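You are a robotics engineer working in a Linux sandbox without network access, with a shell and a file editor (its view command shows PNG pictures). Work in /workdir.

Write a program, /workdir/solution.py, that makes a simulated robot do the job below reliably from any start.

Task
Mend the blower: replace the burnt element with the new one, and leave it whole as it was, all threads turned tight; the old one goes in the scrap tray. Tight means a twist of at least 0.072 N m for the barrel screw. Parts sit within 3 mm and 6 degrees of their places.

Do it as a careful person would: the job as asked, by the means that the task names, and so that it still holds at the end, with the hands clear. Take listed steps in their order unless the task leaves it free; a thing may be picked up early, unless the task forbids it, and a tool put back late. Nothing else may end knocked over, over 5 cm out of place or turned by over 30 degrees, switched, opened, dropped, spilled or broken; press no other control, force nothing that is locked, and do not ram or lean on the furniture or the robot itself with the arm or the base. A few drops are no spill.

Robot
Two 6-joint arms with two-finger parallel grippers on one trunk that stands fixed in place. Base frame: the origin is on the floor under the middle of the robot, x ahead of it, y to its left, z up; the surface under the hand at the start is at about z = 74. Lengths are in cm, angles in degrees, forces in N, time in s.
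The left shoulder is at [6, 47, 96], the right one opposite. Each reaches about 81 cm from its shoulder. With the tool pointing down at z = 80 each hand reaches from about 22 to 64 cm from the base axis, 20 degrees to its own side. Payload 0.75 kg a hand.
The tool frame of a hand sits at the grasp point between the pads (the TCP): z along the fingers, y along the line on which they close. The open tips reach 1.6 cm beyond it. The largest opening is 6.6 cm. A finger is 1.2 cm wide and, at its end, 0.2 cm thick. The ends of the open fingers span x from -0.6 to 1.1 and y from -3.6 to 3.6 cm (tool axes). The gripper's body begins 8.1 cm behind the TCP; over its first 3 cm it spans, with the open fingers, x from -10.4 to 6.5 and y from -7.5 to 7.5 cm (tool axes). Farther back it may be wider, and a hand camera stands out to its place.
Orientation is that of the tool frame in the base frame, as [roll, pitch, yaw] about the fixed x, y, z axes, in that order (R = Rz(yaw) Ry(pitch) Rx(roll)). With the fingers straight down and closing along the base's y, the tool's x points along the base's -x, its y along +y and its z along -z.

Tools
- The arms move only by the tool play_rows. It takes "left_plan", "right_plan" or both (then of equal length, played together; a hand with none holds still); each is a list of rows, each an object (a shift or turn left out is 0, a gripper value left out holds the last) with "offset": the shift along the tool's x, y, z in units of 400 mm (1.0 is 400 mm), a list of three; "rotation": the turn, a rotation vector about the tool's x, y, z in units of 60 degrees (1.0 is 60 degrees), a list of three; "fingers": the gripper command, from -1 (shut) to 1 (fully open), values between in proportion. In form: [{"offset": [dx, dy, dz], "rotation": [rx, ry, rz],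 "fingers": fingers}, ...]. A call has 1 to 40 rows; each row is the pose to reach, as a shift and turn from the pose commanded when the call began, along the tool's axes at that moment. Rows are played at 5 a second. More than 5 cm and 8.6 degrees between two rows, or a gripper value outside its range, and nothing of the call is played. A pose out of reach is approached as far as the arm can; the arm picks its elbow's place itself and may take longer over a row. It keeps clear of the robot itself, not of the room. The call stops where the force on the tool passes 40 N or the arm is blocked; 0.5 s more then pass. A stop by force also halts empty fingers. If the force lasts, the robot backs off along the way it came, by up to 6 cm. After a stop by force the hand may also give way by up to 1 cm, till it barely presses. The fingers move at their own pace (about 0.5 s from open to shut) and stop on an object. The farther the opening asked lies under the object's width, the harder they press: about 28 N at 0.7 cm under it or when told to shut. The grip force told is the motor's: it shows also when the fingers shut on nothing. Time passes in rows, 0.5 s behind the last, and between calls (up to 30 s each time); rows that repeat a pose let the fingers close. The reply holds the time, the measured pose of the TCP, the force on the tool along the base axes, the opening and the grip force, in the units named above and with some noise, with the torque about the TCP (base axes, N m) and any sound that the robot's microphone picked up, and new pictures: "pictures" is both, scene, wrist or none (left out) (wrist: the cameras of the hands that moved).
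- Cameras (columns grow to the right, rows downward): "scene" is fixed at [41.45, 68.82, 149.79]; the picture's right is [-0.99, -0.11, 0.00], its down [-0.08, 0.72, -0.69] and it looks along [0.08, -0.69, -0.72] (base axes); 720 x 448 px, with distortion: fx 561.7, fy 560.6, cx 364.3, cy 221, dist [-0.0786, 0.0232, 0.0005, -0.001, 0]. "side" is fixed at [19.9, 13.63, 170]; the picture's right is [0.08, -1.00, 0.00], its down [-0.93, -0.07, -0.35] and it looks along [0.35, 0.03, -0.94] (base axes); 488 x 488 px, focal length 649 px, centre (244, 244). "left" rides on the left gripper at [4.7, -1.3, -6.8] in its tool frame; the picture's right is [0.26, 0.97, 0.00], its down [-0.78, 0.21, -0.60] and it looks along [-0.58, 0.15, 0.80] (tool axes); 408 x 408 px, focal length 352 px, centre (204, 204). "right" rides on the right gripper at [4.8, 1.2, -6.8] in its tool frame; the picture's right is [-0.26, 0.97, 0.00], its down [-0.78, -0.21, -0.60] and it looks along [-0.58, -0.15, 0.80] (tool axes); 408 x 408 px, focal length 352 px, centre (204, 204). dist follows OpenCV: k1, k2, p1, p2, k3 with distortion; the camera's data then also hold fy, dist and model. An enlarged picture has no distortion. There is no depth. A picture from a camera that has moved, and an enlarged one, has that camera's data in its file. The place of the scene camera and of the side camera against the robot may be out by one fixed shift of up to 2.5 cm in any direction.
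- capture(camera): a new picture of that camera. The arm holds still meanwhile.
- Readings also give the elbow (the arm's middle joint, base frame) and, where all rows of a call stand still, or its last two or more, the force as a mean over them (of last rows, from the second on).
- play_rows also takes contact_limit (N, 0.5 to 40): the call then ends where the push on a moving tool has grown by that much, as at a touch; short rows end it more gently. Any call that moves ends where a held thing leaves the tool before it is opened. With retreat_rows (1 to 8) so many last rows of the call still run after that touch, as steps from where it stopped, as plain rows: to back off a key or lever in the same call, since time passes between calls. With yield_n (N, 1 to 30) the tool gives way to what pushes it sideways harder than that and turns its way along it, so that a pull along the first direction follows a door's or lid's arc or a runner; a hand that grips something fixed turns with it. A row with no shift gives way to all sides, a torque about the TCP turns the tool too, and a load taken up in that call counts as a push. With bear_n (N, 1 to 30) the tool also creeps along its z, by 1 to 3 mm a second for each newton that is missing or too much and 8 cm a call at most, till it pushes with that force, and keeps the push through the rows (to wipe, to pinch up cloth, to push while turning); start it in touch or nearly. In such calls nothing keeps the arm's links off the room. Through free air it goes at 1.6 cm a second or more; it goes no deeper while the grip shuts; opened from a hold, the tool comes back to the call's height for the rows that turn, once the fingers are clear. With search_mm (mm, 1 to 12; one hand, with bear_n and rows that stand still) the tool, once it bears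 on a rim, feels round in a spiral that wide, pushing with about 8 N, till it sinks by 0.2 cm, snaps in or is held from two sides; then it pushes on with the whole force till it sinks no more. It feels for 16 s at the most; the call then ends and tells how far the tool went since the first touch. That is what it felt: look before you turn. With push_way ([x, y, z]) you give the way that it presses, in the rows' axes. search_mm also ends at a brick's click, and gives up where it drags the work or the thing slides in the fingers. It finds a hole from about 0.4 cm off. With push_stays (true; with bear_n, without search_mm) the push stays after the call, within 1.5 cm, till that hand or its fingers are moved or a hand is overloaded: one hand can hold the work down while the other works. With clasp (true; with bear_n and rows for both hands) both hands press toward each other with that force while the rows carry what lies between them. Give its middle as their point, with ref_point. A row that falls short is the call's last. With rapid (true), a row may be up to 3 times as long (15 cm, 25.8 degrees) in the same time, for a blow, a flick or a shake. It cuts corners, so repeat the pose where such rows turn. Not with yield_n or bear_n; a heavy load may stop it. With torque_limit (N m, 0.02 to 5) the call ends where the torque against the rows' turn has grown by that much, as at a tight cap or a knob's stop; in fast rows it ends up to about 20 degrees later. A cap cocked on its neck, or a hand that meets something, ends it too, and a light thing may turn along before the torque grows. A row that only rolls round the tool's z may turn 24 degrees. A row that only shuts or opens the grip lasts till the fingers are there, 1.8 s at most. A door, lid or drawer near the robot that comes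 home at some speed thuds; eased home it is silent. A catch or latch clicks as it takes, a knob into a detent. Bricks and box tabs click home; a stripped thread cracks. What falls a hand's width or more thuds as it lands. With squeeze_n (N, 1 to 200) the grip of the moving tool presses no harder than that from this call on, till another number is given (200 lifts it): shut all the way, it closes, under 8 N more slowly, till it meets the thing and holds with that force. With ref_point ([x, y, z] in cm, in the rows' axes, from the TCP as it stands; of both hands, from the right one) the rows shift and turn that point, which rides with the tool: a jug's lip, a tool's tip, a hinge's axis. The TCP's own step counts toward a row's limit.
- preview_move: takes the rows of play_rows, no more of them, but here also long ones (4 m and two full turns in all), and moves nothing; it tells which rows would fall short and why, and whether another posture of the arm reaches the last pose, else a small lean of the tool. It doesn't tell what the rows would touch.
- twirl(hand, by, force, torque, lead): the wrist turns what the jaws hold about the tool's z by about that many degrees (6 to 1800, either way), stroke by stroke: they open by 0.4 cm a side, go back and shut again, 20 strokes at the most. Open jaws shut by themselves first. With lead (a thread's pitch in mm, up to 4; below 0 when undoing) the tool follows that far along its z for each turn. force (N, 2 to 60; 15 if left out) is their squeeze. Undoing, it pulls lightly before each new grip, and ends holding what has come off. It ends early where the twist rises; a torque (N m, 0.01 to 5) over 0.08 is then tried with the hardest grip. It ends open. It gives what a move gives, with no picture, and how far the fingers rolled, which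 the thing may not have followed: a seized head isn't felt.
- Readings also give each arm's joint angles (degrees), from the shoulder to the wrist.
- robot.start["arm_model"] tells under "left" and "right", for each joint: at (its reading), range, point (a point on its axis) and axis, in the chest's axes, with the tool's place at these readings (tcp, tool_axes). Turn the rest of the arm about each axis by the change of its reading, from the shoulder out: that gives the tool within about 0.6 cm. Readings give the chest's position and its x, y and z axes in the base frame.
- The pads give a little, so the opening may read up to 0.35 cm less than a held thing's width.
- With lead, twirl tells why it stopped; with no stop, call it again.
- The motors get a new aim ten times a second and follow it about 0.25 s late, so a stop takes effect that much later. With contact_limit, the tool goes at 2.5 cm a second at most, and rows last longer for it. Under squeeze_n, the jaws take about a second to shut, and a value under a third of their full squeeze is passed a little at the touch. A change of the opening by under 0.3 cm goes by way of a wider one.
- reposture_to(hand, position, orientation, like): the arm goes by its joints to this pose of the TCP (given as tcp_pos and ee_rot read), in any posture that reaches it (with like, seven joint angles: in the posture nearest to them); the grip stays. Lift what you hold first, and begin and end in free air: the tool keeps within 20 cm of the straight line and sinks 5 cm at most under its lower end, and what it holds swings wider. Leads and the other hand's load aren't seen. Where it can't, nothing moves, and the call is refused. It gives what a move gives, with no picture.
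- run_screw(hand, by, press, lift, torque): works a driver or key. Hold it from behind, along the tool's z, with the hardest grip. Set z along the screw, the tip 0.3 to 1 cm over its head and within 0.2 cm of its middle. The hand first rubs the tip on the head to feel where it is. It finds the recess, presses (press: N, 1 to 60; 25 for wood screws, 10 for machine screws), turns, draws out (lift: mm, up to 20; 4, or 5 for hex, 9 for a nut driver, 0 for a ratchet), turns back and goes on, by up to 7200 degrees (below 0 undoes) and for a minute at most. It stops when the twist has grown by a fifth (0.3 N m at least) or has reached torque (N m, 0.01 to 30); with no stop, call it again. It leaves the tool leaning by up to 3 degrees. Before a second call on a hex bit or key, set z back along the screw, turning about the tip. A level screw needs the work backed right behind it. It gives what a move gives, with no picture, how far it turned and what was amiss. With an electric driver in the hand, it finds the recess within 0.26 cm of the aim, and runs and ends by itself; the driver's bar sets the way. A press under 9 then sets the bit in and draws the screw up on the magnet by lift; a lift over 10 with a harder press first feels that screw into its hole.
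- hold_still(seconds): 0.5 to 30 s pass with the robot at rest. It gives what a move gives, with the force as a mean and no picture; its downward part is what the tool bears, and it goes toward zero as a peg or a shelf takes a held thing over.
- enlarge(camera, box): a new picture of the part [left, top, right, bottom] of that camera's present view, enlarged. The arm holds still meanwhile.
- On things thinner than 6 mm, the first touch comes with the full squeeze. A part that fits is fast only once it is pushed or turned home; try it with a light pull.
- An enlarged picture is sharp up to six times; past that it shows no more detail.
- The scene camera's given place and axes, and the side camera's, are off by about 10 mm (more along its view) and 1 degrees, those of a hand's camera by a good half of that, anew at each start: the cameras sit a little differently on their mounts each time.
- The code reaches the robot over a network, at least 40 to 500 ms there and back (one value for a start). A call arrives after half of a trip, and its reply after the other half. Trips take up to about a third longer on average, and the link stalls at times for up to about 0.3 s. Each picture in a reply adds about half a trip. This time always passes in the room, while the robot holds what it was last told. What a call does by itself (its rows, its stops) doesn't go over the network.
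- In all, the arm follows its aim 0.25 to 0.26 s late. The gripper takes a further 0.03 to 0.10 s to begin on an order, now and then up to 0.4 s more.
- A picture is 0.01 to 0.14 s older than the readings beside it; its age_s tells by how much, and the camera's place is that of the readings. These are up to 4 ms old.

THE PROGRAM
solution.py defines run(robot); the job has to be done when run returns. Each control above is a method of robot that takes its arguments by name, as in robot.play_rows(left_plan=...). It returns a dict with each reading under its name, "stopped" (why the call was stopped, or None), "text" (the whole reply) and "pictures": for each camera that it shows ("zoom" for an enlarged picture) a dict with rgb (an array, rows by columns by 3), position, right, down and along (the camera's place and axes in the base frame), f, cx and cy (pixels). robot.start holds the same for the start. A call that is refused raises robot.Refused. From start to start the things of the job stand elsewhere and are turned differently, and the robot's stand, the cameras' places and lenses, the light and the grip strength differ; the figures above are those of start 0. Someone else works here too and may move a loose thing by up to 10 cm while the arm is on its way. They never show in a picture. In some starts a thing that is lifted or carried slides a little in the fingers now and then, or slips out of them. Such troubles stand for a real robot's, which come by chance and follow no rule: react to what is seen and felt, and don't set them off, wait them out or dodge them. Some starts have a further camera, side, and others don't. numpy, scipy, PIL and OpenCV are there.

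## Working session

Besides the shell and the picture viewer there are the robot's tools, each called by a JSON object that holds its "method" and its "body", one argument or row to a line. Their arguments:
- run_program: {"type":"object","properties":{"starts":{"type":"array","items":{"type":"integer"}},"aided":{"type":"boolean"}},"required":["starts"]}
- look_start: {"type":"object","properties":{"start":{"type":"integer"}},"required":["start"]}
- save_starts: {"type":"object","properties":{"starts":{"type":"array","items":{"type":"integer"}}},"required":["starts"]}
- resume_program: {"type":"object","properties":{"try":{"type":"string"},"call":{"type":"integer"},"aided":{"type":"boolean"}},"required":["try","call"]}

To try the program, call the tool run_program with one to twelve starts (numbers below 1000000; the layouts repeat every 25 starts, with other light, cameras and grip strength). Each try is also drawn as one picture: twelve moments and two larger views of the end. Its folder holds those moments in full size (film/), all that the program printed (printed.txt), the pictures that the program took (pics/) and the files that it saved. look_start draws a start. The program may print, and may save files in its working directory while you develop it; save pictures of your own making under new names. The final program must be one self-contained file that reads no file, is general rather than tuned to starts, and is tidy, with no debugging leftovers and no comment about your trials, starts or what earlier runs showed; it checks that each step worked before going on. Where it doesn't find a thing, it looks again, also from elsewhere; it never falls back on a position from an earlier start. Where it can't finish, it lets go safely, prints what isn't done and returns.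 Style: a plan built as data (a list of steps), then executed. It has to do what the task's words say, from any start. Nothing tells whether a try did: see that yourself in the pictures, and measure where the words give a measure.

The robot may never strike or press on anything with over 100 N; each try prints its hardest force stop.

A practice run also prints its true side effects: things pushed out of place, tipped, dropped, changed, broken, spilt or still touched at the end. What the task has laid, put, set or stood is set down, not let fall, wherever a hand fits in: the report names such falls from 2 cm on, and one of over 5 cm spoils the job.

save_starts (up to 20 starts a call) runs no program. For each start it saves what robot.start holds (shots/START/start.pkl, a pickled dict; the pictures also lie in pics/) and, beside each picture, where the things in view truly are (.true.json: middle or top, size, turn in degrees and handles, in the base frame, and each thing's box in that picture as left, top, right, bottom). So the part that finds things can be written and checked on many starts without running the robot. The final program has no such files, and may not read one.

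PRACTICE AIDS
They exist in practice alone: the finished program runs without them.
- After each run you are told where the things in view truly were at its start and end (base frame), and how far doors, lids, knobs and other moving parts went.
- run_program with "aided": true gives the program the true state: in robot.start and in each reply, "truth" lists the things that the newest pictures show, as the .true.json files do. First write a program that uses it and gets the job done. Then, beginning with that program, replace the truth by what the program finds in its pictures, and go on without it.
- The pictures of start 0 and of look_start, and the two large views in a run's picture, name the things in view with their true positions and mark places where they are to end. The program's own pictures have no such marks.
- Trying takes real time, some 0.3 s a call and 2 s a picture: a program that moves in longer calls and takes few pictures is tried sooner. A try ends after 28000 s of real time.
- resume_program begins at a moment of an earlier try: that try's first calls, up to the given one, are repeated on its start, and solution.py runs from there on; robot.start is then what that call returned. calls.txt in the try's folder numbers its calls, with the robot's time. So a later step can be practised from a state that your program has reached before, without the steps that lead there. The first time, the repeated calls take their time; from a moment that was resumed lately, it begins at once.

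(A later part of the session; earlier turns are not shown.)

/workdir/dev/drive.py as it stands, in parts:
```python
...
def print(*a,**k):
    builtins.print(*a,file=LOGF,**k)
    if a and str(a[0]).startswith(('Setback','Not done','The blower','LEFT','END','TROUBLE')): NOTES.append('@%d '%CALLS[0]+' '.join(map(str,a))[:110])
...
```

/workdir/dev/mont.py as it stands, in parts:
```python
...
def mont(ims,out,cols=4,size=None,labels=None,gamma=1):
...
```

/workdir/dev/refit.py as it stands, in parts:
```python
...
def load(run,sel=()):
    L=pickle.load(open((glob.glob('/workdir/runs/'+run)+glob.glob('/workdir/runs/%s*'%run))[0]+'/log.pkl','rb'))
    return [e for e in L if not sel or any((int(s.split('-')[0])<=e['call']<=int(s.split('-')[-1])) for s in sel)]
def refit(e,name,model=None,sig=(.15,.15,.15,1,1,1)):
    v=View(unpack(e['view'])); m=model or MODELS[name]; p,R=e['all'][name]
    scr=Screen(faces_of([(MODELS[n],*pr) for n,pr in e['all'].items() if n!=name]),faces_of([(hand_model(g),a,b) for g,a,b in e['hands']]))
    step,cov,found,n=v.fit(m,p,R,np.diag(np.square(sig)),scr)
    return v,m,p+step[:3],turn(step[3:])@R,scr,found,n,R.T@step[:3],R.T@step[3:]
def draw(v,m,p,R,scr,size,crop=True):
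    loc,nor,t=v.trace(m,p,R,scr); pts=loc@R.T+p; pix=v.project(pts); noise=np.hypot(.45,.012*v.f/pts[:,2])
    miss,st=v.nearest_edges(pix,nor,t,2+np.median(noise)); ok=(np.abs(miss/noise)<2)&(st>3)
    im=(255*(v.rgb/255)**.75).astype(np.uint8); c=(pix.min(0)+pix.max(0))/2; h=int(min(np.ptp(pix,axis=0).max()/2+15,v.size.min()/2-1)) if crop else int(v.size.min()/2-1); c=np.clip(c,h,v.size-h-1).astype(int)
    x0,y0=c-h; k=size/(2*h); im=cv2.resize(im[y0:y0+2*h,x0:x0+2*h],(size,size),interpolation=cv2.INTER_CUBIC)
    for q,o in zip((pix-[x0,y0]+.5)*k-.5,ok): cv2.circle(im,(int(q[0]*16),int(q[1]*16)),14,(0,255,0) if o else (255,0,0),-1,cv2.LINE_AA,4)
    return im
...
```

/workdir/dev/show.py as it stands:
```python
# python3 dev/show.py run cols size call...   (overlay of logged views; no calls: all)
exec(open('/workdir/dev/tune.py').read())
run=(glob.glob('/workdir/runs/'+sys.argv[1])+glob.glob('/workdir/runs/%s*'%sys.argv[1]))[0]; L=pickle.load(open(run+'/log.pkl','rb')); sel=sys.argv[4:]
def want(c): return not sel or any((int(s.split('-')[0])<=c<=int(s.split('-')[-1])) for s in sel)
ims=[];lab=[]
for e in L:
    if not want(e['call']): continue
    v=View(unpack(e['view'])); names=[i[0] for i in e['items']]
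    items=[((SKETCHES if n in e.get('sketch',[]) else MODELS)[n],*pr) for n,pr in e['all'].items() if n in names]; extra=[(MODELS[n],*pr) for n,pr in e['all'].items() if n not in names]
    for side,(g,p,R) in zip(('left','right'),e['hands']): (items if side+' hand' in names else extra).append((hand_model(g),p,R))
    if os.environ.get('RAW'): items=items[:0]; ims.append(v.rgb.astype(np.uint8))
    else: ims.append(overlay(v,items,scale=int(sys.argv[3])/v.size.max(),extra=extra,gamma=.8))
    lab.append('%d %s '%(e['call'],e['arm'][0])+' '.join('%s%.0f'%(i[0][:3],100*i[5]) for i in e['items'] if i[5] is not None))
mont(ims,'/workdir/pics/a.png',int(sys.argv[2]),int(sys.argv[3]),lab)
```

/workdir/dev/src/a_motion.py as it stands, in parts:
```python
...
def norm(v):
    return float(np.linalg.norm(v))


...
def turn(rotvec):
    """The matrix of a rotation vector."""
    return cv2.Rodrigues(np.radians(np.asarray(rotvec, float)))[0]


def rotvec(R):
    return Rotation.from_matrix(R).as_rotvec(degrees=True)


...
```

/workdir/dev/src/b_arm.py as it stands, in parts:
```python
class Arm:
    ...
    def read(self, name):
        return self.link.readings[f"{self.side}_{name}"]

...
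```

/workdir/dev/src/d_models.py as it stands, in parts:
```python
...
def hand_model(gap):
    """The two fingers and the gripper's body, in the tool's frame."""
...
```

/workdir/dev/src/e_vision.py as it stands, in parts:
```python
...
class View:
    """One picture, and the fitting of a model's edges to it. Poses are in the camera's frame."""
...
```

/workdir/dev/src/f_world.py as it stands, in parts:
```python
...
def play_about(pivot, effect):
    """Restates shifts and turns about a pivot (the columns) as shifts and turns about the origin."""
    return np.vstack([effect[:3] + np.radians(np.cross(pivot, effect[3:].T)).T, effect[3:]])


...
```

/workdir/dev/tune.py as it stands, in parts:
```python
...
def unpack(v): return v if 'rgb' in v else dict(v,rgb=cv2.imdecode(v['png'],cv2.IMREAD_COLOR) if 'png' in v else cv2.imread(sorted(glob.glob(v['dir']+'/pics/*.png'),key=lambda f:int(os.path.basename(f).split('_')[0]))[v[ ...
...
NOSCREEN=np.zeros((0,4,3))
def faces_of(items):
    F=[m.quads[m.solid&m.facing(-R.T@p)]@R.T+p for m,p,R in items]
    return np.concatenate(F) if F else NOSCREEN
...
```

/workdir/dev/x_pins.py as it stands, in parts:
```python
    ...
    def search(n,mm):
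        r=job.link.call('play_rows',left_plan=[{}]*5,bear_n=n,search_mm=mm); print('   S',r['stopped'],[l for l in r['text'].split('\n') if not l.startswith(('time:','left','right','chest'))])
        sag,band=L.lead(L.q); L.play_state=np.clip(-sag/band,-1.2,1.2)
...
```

View /workdir/pics/a.png

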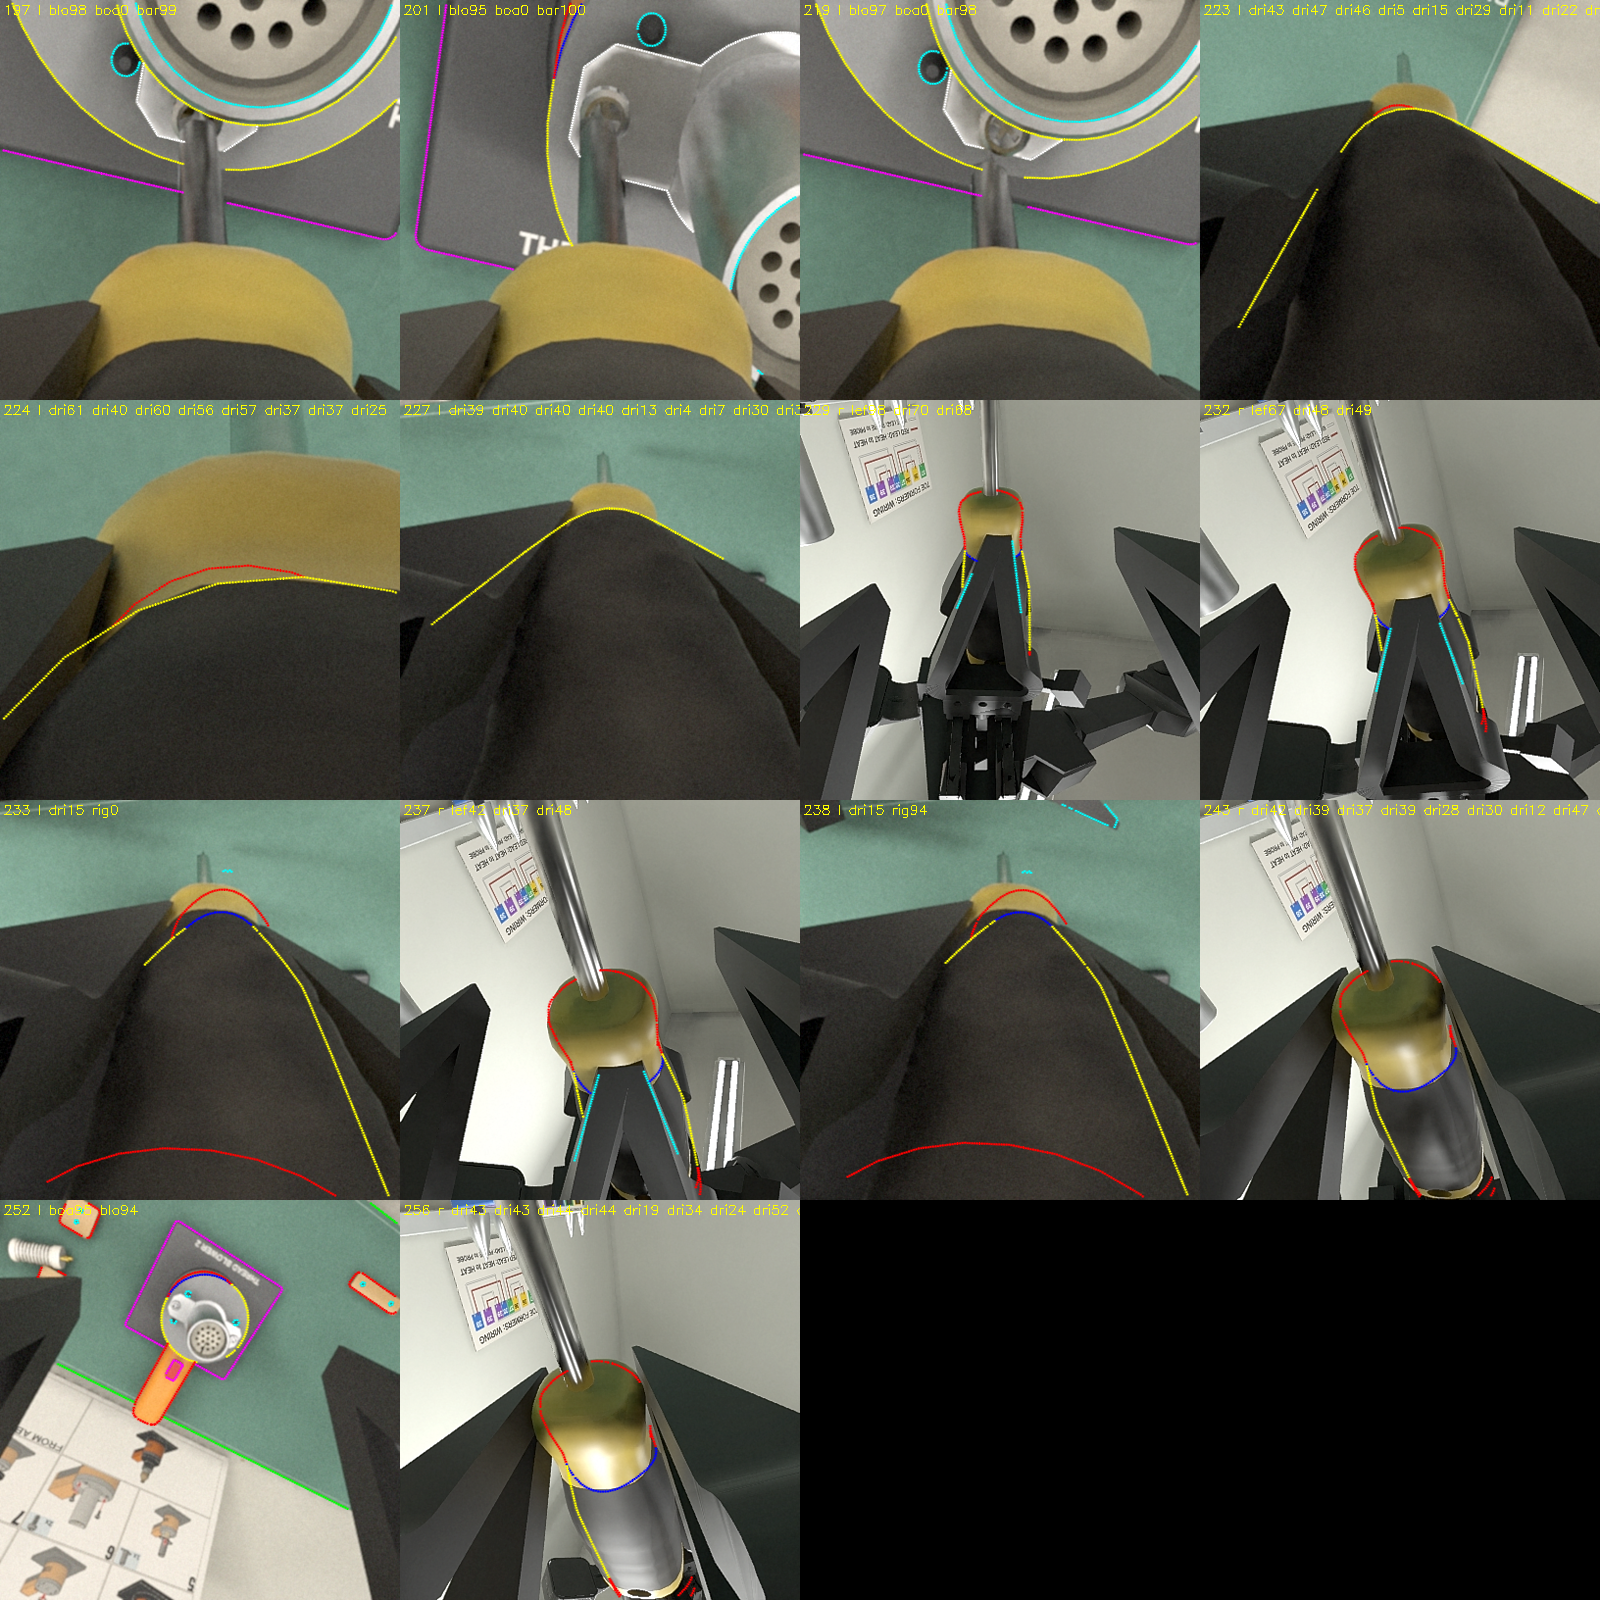

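```bash
cd /workdir; cat > dev/t_123.py <<'E'
exec(open('/workdir/dev/refit.py').read().split("if __name__")[0])
L=load('079_start123',['140-144','223-227']); ims=[];lab=[]
for e in L:
    its=[i for i in e['items'] if i[0]=='driver']
    if not its: continue
    v=View(unpack(e['view'])); g,hp,hR=e['hands'][0]
    p,R=its[0][1:3]
    if e['call']>223: p,R=keep
    scr=Screen(NOSCREEN,faces_of([(hand_model(g),hp,hR)]))
    if e['call']<=223: keep=p,R
    print(e['call'],'prior in hand',hR.T@(p-hp),rotvec(hR.T@R@turn([180,0,0])))
    ims.append(draw(v,MODELS['driver'],p,R,scr,500,False)); lab.append('%d prior'%e['call'])
    piv=Z*12.9
    for play in (vec(.5,.05,.7,1,9,7),vec(.2,.15,.3,2,3,20)):
        eff=np.kron(np.eye(2),hR)@play_about(hR.T@R@piv,np.diag(play))
        st,cov,f,n=v.fit(MODELS['driver'],p,R,eff@eff.T+np.eye(6)*1e-4,scr); p1,R1=p+st[:3],turn(st[3:])@R
        print('   ',play,'%.2f'%f,n,hR.T@(p1-hp),hR.T@st[3:])
        ims.append(draw(v,MODELS['driver'],p1,R1,scr,500,False)); lab.append('%d %.2f'%(e['call'],f))
mont(ims,'/workdir/pics/a.png',3,500,lab)
E
python3 dev/t_123.py
```

```text
143 prior in hand [-0.    0.03 13.08] [ -0.2   -0.01 -99.01]
    [0.5  0.05 0.7  1.   9.   7.  ] 0.91 113 [-0.02  0.03 13.13] [0.05 0.   0.41]
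    [ 0.2   0.15  0.3   2.    3.   20.  ] 0.92 113 [-0.02  0.03 13.13] [0.04 0.   0.52]
144 prior in hand [-0.02  0.03 13.12] [ -0.15   0.   -98.66]
    [0.5  0.05 0.7  1.   9.   7.  ] 0.98 162 [ 0.02 -0.01 12.95] [ 0.11 -0.08  0.45]
    [ 0.2   0.15  0.3   2.    3.   20.  ] 0.98 162 [ 0.01 -0.   13.02] [ 0.11 -0.03  0.39]
223 prior in hand [-0.09  0.04 13.02] [  0.15  -0.36 -98.52]
    [0.5  0.05 0.7  1.   9.   7.  ] 0.50 151 [-1.    0.02 12.89] [ 0.01 -4.64  0.04]
    [ 0.2   0.15  0.3   2.    3.   20.  ] 0.48 155 [-0.99  0.02 12.92] [ 0.   -4.53  0.37]
224 prior in hand [-0.09  0.04 13.02] [  0.15  -0.36 -98.52]
    [0.5  0.05 0.7  1.   9.   7.  ] 0.96 224 [-1.    0.05 13.1 ] [-0.07 -4.31 -1.33]
    [ 0.2   0.15  0.3   2.    3.   20.  ] 0.97 224 [-0.99  0.06 13.11] [-0.11 -4.27 -1.35]
227 prior in hand [-0.09  0.04 13.02] [  0.15  -0.36 -98.52]
    [0.5  0.05 0.7  1.   9.   7.  ] 0.48 162 [-0.96  0.01 12.94] [ 0.09 -4.39 -0.4 ]
    [ 0.2   0.15  0.3   2.    3.   20.  ] 0.48 163 [-0.94  0.01 12.98] [ 0.14 -4.24 -0.38]
```

View /workdir/pics/a.png

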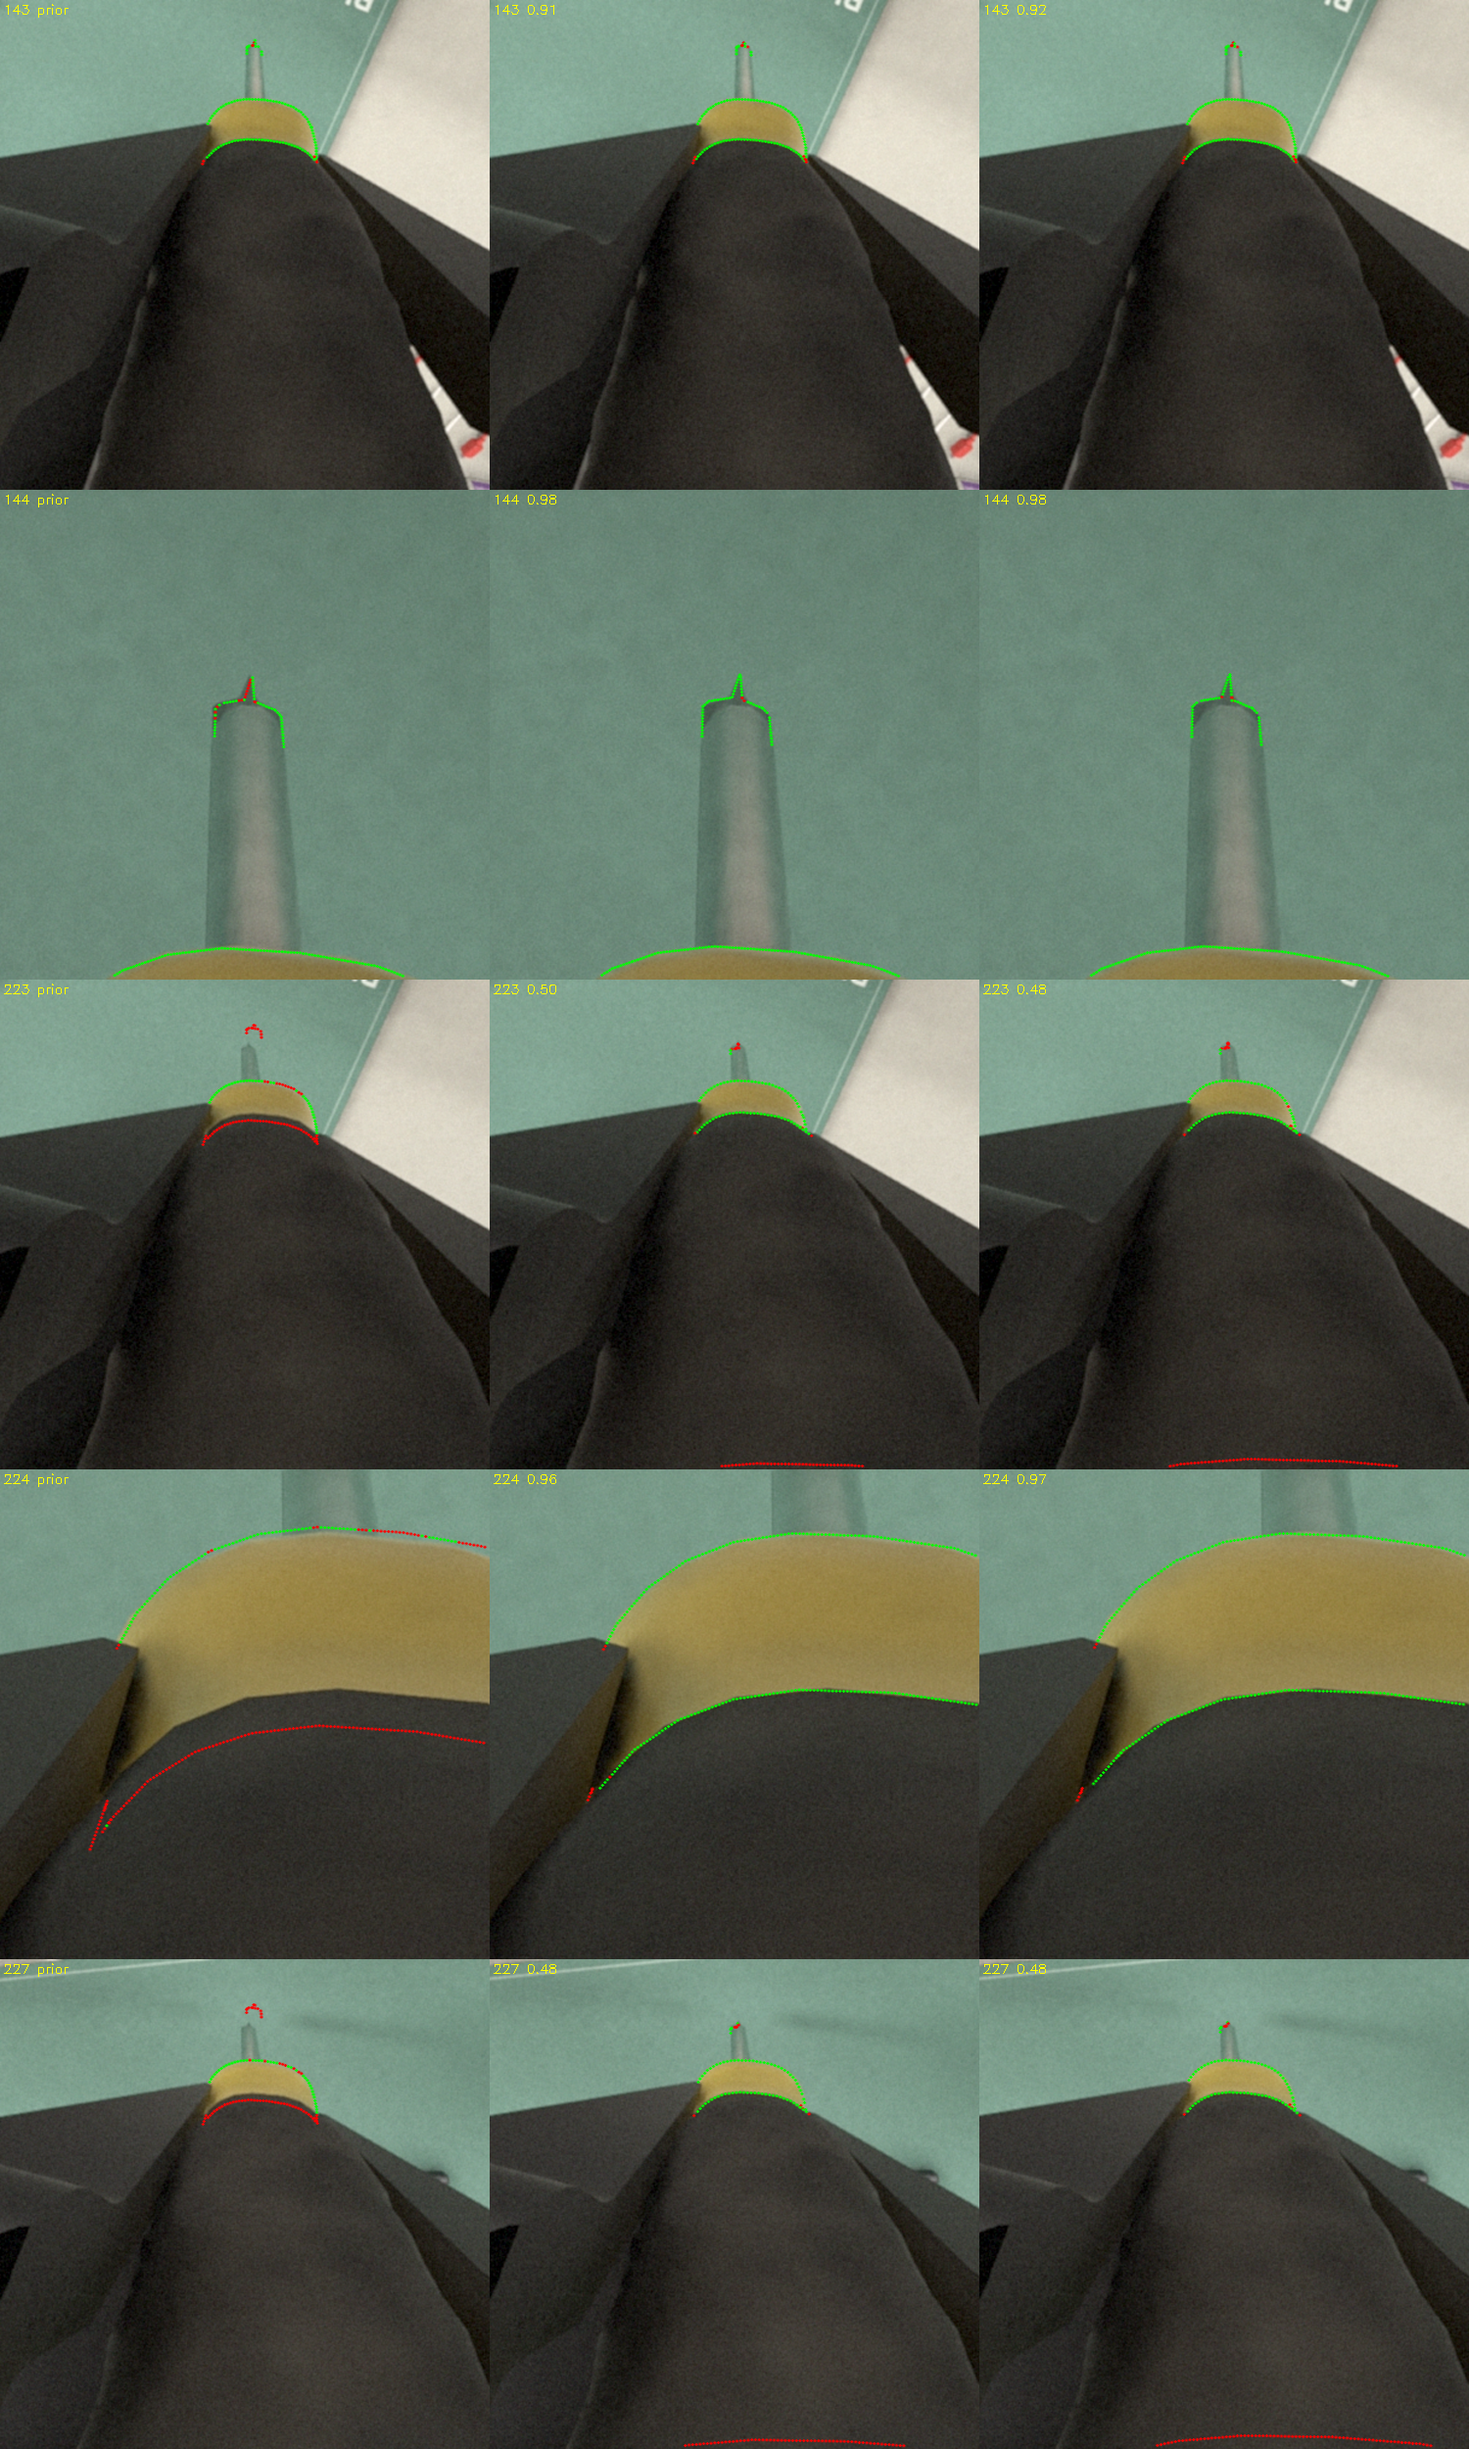

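```bash
cd /workdir; python3 dev/show.py 079_start111 4 400 612-614 1160-1186; python3 - <<'E'
import pickle,numpy as np,glob
np.set_printoptions(precision=2,suppress=True,linewidth=200)
for run,cs in (('079_start123',(104,243,306)),('079_start103',(613,698,711,768))):
    for c in cs:
        S=pickle.load(open('/workdir/runs/%s/c%d.pkl'%(run,c),'rb'))
        for a in ('left','right'): e=S['arms'][a][0]; print(run,c,a,e[:6],e[6:12]*100,e[12:18],e[18:])
E
```

```text
079_start123 104 left [-0.73 -1.22  0.88  3.16  0.72 -6.02] [ 0.    0.62 -0.66 -0.28 -0.19  0.  ] [-0.17  0.53  0.58 -0.71 -0.33 -0.52] [-0.    0.   -0.01 -0.07 -0.01  0.06]
079_start123 104 right [-0.8  -0.7   0.68  0.61  2.21 -2.36] [ 0.    0.15 -0.11 -0.06  0.08  0.  ] [ 0.1  -0.49  0.01 -0.08 -0.24 -0.25] [-0. -0. -0. -0.  0.  0.]
079_start123 243 left [-0.76 -1.06  0.75  3.16  0.81 -6.08] [ 0.    0.59 -0.65  0.29 -0.03  0.  ] [-0.17  0.53  0.51 -0.73 -0.34 -0.5 ] [0.03 0.   0.11 0.06 0.06 0.08]
079_start123 243 right [-0.81 -0.43  0.44  0.72  2.49 -2.3 ] [ 0.    0.12 -0.48 -0.1   1.05  0.  ] [ 0.11 -0.49  0.01 -0.09 -0.28 -0.22] [-0.04  0.03 -0.12 -0.07 -0.08 -0.1 ]
079_start123 306 left [-0.74 -0.99  0.74  3.2   0.74 -6.11] [ 0.    0.53 -0.56  0.18  0.02  0.  ] [-0.17  0.53  0.51 -0.73 -0.34 -0.5 ] [-0.   -0.   -0.   -0.01 -0.   -0.  ]
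079_start123 306 right [-0.81 -0.4   0.46  0.73  2.47 -2.29] [ 0.    0.12 -0.52 -0.09  1.04  0.  ] [ 0.11 -0.49  0.01 -0.09 -0.28 -0.22] [-0.  0. -0. -0. -0. -0.]
079_start103 613 left [ 0.99  0.39 -0.73 -2.96 -0.1   1.84] [ 0.   -0.04 -0.03  2.24 -0.17  0.  ] [-0.02  0.37  0.79 -0.1   0.05 -0.74] [-0.01 -0.01  0.01  0.06  0.04 -0.01]
079_start103 613 right [ 0.48  0.56 -0.66 -1.66 -0.89 -0.03] [ 0.   -0.04 -0.42 -0.11  0.83  0.  ] [ 0.16  1.12  1.32  0.12 -0.47  0.15] [ 0.01  0.11 -0.06  0.2  -0.03  0.06]
079_start103 698 left [ 0.96  0.32 -0.68 -2.95 -0.06  1.83] [ 0.    0.   -0.16  2.24 -0.01  0.  ] [-0.02  0.36  0.79 -0.1   0.05 -0.74] [-0.04 -0.01  0.13  0.07  0.13  0.02]
079_start103 698 right [ 0.48  0.84 -0.91 -1.66 -0.78 -0.08] [ 0.   -0.21 -0.29  0.06  1.28  0.  ] [ 0.15  1.12  1.32  0.13 -0.46  0.15] [ 0.03  0.02 -0.12 -0.1  -0.09 -0.04]
079_start103 711 left [ 0.95  0.36 -0.69 -2.95 -0.06  1.83] [ 0.   -0.01 -0.15  2.26  0.02  0.  ] [-0.02  0.36  0.8  -0.1   0.05 -0.74] [-0.05 -0.02  0.12  0.07  0.11  0.01]
079_start103 711 right [ 0.46  1.01 -0.95 -1.65 -0.75 -0.11] [ 0.   -0.29 -0.39  0.04  1.44  0.  ] [ 0.15  1.12  1.32  0.13 -0.46  0.15] [ 0.04  0.02 -0.12 -0.12 -0.08 -0.03]
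079_start103 768 left [ 0.92  0.43 -0.74 -2.93 -0.05  1.81] [ 0.   -0.02 -0.14  2.14  0.04  0.  ] [-0.02  0.37  0.78 -0.1   0.05 -0.73] [-0.03 -0.03  0.08  0.07  0.11  0.02]
079_start103 768 right [ 0.42  1.32 -0.98 -1.63 -0.72 -0.17] [ 0.   -0.5  -0.55  0.03  1.8   0.  ] [ 0.15  1.12  1.31  0.13 -0.47  0.15] [ 0.03  0.03 -0.08 -0.11 -0.09 -0.03]
```

View /workdir/pics/a.png

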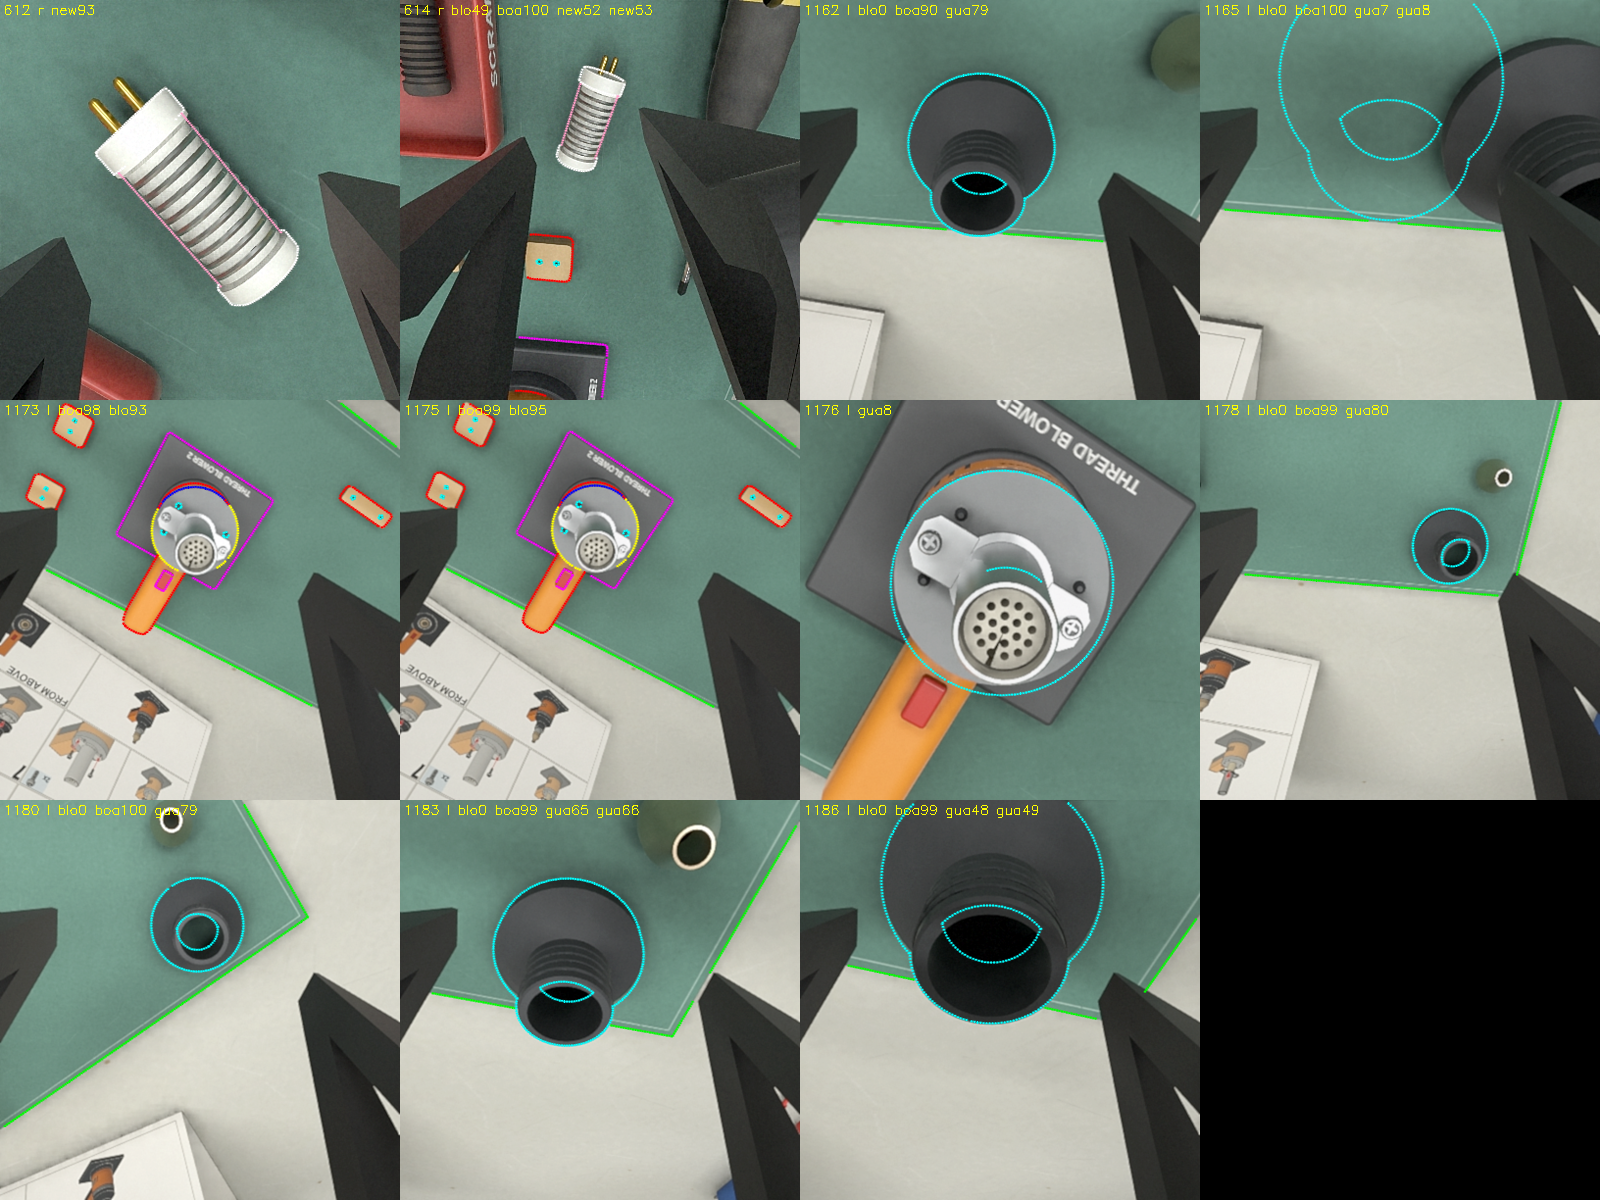

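```bash
cd /workdir; cat > dev/t_scores.py <<'E'
# python3 dev/t_scores.py GLOB [refit names...] : found shares by thing and situation
exec(open('/workdir/dev/refit.py').read().split("if __name__")[0])
def situation(e,n):
    p,R=e['all'][n]; me=0 if e['arm']=='left' else 1
    if n in HOLDS:
        for k,(g,hp,hR) in enumerate(e['hands']):
            d=R.T@(hp-p)
            if np.hypot(*d[:2])<1.3 and -1<d[2]<MODELS[n].top and abs(g-HOLDS[n].width)<.45: return ('own' if k==me else 'other')
    if n in SEATS and 'blower' in e['all']:
        bp,bR=e['all']['blower']
        if np.hypot(*(bR.T@(p-bp))[:2])<1: return 'stack'
    d=norm(p+R@MODELS[n].middle)
    return 'near' if d<15 else 'mid' if d<25 else 'far'
def entries(pattern):
    for f in sorted(glob.glob('/workdir/runs/'+pattern+'/log.pkl')):
        for e in pickle.load(open(f,'rb')):
            e['run']=f.split('/')[-2]; best={}
            for i in e['items']: best[i[0]]=max(best.get(i[0],0),i[5])
            for n,fd in best.items():
                if n in e['all']: yield e,n,fd,(n+('~' if n in e.get('sketch',[]) else ''),e['arm'],situation(e,n),'zoom' if e['view']['f']>400 else '')
if __name__=='__main__':
    S=collections.defaultdict(list)
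    for e,n,fd,key in entries(sys.argv[1]):
        if fd>0: S[key].append((fd,e['run'][-3:],e['call']))
    for k in sorted(S):
        v=sorted(S[k]); f=np.array([x[0] for x in v])
        print('%-40s n%4d'%(' '.join(k),len(v)),np.percentile(f,[10,50,90]),' '.join('%.0f:%s@%d'%(100*a,b,c) for a,b,c in v[:5] if a<.7))
E
python3 dev/t_scores.py '079_*'
```

```text
barrel left mid                          n   7 [0.88 0.95 0.96] 
barrel left near                         n  14 [0.91 0.96 0.99] 
barrel left own                          n 138 [0.84 0.95 1.  ] 
barrel left stack                        n 177 [0.8  0.93 0.96] 30:107@1071 36:115@1105 39:115@1108 39:124@1211 44:100@1078
barrel left stack zoom                   n 702 [0.92 0.98 1.  ] 
blower left far                          n 201 [0.75 0.95 0.99] 53:103@799 57:103@817 58:103@787 62:124@746 62:107@691
blower left mid                          n 278 [0.92 1.   1.  ] 35:119@926 48:124@597 49:119@924 52:124@595 63:103@624
blower left mid zoom                     n 702 [0.92 0.96 0.99] 
blower left near                         n 189 [0.93 0.98 1.  ] 53:103@630 64:103@632
blower right far                         n  90 [0.69 0.88 0.99] 49:111@614 50:119@39 53:107@581 54:103@649 62:111@639
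blower right mid                         n  19 [0.54 0.71 0.9 ] 46:119@902 53:104@626 55:104@617 58:104@620 61:111@581
board left far                           n 546 [0.91 0.99 1.  ] 65:115@745
board left mid                           n 196 [0.97 1.   1.  ] 
board left near                          n   2 [0.61 0.7  0.8 ] 58:119@916
board right far                          n 215 [0.88 0.99 1.  ] 55:123@315 57:103@602
board right mid                          n  72 [0.99 1.   1.  ] 
burnt element left own                   n  54 [0.78 0.91 0.95] 34:100@535 44:100@531 46:119@872
burnt element left stack                 n  27 [0.72 0.83 0.98] 68:115@517
burnt element right other                n  27 [0.75 0.8  0.87] 
burnt element right own                  n  27 [0.62 0.78 0.84] 58:107@566 59:102@851 61:103@602 63:100@547 63:124@571
burnt element~ right far                 n  16 [0.9  0.94 0.98] 
driver left mid                          n   1 [0.93 0.93 0.93] 
driver left near                         n   2 [0.95 0.95 0.96] 
driver left other                        n  63 [0.83 0.92 0.96] 67:124@150 69:124@801
driver left own                          n 145 [0.74 0.91 0.95] 15:123@233 15:123@238 49:102@490 60:119@138 60:119@279
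driver left own zoom                     n  57 [0.95 0.98 1.  ] 61:123@224
driver right far                         n  24 [0.83 0.93 0.97] 
driver right mid                         n  20 [0.86 0.9  0.95] 
driver right near                        n  43 [0.73 0.9  0.94] 60:124@789 67:124@787
driver right other                       n  66 [0.79 0.9  0.97] 48:123@237 49:123@232 70:123@229
driver right own                         n 148 [0.65 0.84 0.94] 57:124@804 59:123@243 61:123@286 61:123@256 61:123@306
guard left far                           n  12 [0.77 0.79 0.8 ] 
guard left mid                           n  13 [0.66 0.78 0.8 ] 65:111@1204 66:111@1183 67:111@1225 67:111@1289 67:111@1246
guard left near                          n  19 [0.49 0.67 0.72] 8:111@1165 48:111@1250 49:111@1186 49:111@1207 49:111@1228
guard left own                           n 132 [0.75 0.86 0.93] 68:107@98 69:111@107
guard left stack                         n 112 [0.77 0.92 0.98] 70:123@62
guard left stack zoom                    n   6 [0.06 0.08 0.09] 6:111@1197 6:111@1282 7:111@1261 8:111@1176 9:111@1239
guard right stack                        n  21 [0.95 0.98 1.  ] 
new element left mid                     n   4 [0.9  0.96 0.99] 
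new element left mid zoom                n   6 [0.91 0.96 0.97] 
new element left near                    n  12 [0.65 0.88 0.99] 64:115@639 65:107@607 65:115@635
new element left other                   n  20 [0.79 0.9  0.94] 66:103@680
new element left own                     n  96 [0.81 0.91 0.94] 56:103@778 58:103@808 61:103@790 61:103@730 63:103@721
new element left stack                   n  40 [0.75 0.87 0.96] 68:107@674
new element left stack zoom              n   1 [0.02 0.02 0.02] 2:111@625
new element right mid                    n  11 [0.88 0.96 0.98] 
new element right mid zoom               n   9 [0.84 0.96 0.98] 
new element right near                   n  27 [0.55 0.88 0.96] 13:115@640 31:115@636 41:107@608 64:104@636 69:104@638
new element right other                  n  18 [0.38 0.58 0.84] 29:103@810 30:103@792 41:103@780 44:103@697 48:103@828
new element right other zoom             n  11 [0.46 0.66 0.77] 41:103@755 46:103@742 50:103@711 54:103@768 66:111@674
new element right own                    n  39 [0.66 0.8  0.9 ] 29:103@681 34:103@677 34:104@680 38:107@604
new element~ left far                    n  11 [0.59 0.73 0.97] 54:100@48 59:119@48 63:119@46 68:104@45 69:111@46
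new element~ left mid                    n  12 [0.6  0.77 0.95] 57:115@607 60:124@613 61:103@620
new element~ left mid zoom               n   6 [0.57 0.74 0.96] 57:115@608 57:124@614 70:103@617
new element~ right far                   n  11 [0.59 0.9  0.97] 53:124@45 59:115@46 64:115@44
new element~ right mid                   n  21 [0.59 0.77 0.95] 53:111@614 58:100@595 59:111@635 63:107@581 68:111@584
new element~ right mid zoom              n  11 [0.69 0.88 0.96] 57:100@596 69:119@903
nozzle left mid                          n   6 [0.7  0.91 0.94] 49:107@1087
nozzle left near                         n  12 [0.96 0.97 0.98] 
nozzle left own                          n 108 [0.9  0.95 0.98] 
nozzle left stack                        n  76 [0.81 0.91 0.96] 
nozzle right stack                       n  10 [0.7  0.77 0.8 ] 63:119@29
sleeve left mid                          n   7 [0.94 0.96 0.98] 
sleeve left near                         n  14 [0.91 0.97 0.99] 
sleeve left own                          n 140 [0.77 0.86 0.92] 66:102@725
sleeve left stack                        n  86 [0.94 1.   1.  ] 
tray right far                           n  35 [0.86 0.95 1.  ] 58:124@567 59:100@542
tray right mid                           n   6 [0.82 0.98 1.  ] 
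tray right near                          n  10 [0.86 0.95 0.98] 
```

```bash
cd /workdir; cat > dev/t_low.py <<'E'
# python3 dev/t_low.py GLOB REGEX LOW HIGH COUNT COLS SIZE : the views with a found share in this range, refitted
exec(open('/workdir/dev/t_scores.py').read().split("if __name__")[0])
import re
pat,rx,lo,hi,count,cols,size=sys.argv[1:8]
E=sorted([x for x in entries(pat) if re.search(rx,' '.join(x[3])) and float(lo)<x[2]<=float(hi)],key=lambda x:x[2])
print(len(E)); E=[E[int(k)] for k in np.unique(np.linspace(0,len(E)-1,int(count)).round())]
ims=[];lab=[]
for e,n,fd,key in E:
    v,m,p,R,scr,f,c,d,r=refit(e,n,(SKETCHES if '~' in key[0] else MODELS)[n],(.06,.06,.06,.6,.6,.6))
    if c>=15: ims.append(draw(v,m,p,R,scr,int(size))); lab.append('%s@%d %.2f>%.2f'%(e['run'][-3:],e['call'],fd,f))
mont(ims,'/workdir/pics/a.png',int(cols),int(size),lab)
E
python3 dev/t_low.py '079_*' 'new element~' 0 0.7 16 4 400
```

```text
Traceback (most recent call last):
  File "/workdir/dev/t_low.py", line 2, in <module>
    exec(open('/workdir/dev/t_scores.py').read().split("if __name__")[0])
    ~~~~^^^^^^^^^^^^^^^^^^^^^^^^^^^^^^^^^^^^^^^^^^^^^^^^^^^^^^^^^^^^^^^^^
  File "<string>", line 2
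    exec(open('/workdir/dev/refit.py').read().split("
                                                    ^
SyntaxError: unterminated string literal (detected at line 2)
```

View /workdir/pics/a.png

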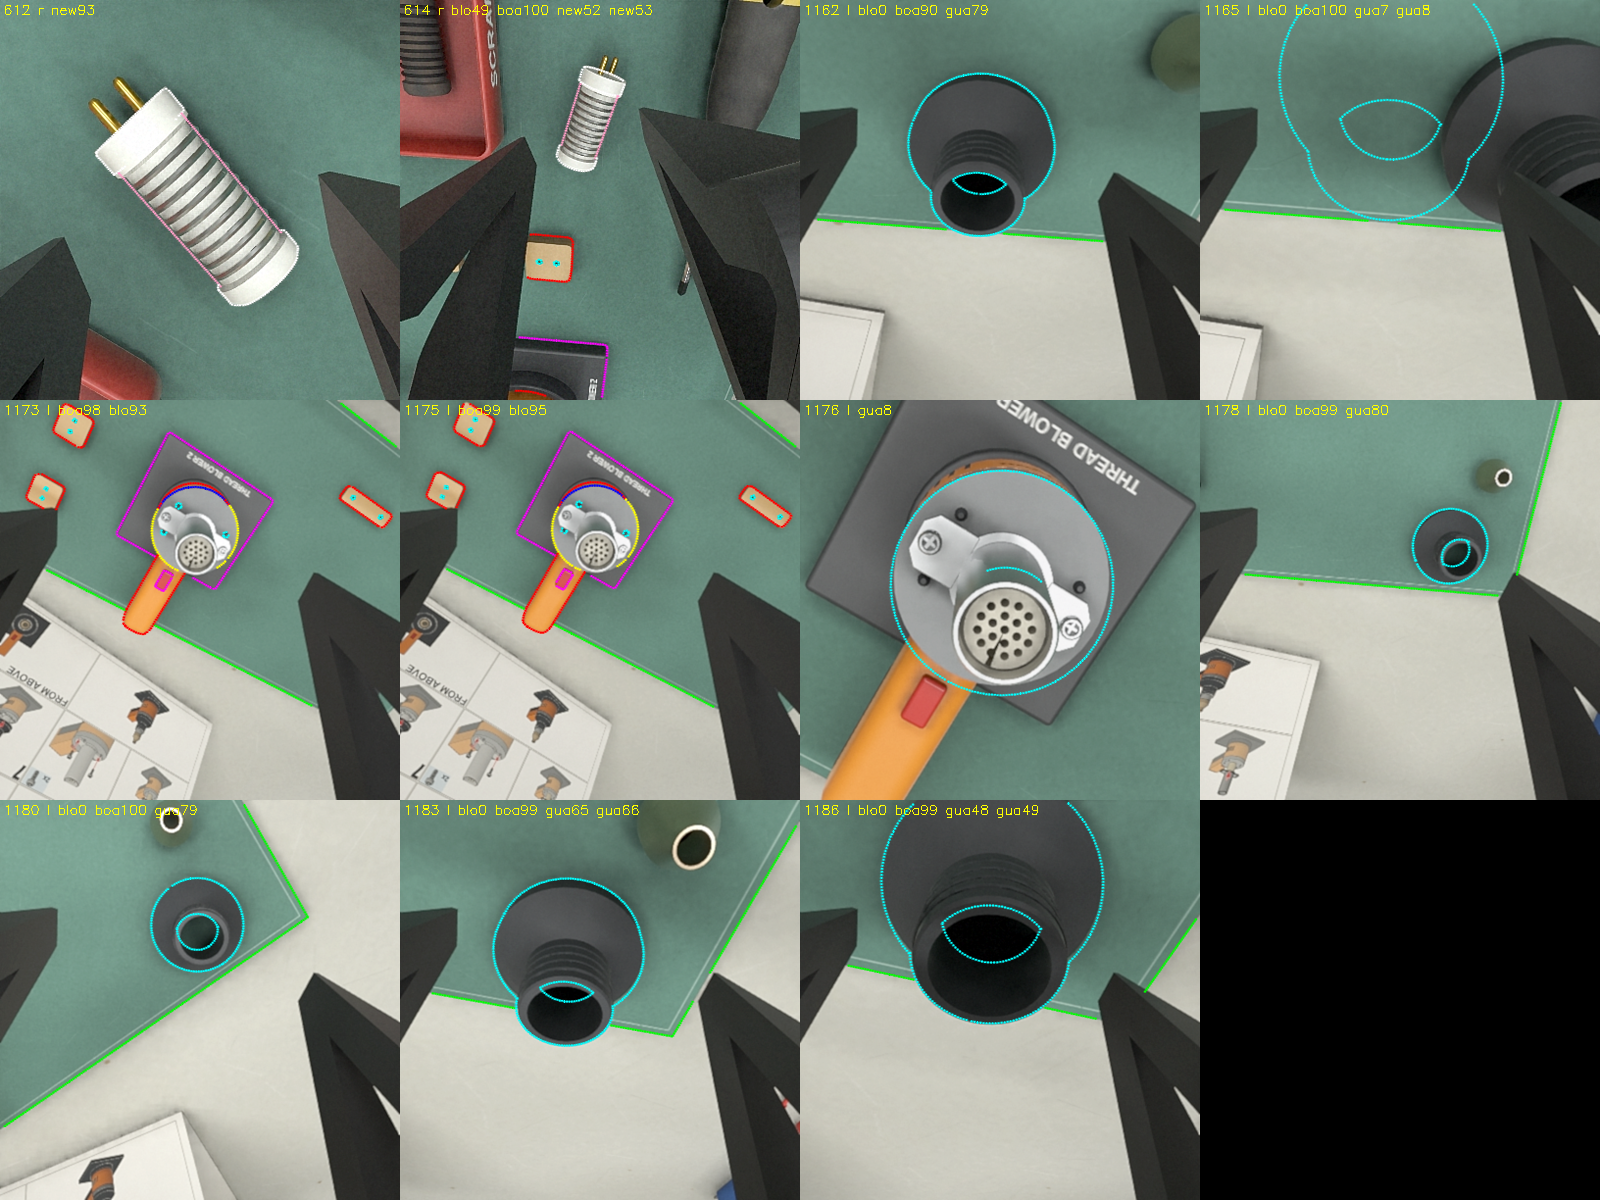

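```bash
cd /workdir; sed -i "s/\.split(\"if __name__\")\[0\])/.rsplit('\\\\nif __'+'name__',1)[0])/" dev/t_scores.py dev/t_low.py; head -2 dev/t_scores.py dev/t_low.py;  python3 dev/t_low.py '079_*' 'new element~' 0 0.7 16 4 400
```

```text
==> dev/t_scores.py <==
# python3 dev/t_scores.py GLOB [refit names...] : found shares by thing and situation
exec(open('/workdir/dev/refit.py').read().rsplit('\nif __'+'name__',1)[0])

==> dev/t_low.py <==
# python3 dev/t_low.py GLOB REGEX LOW HIGH COUNT COLS SIZE : the views with a found share in this range, refitted
exec(open('/workdir/dev/t_scores.py').read().rsplit('\nif __'+'name__',1)[0])
21
```

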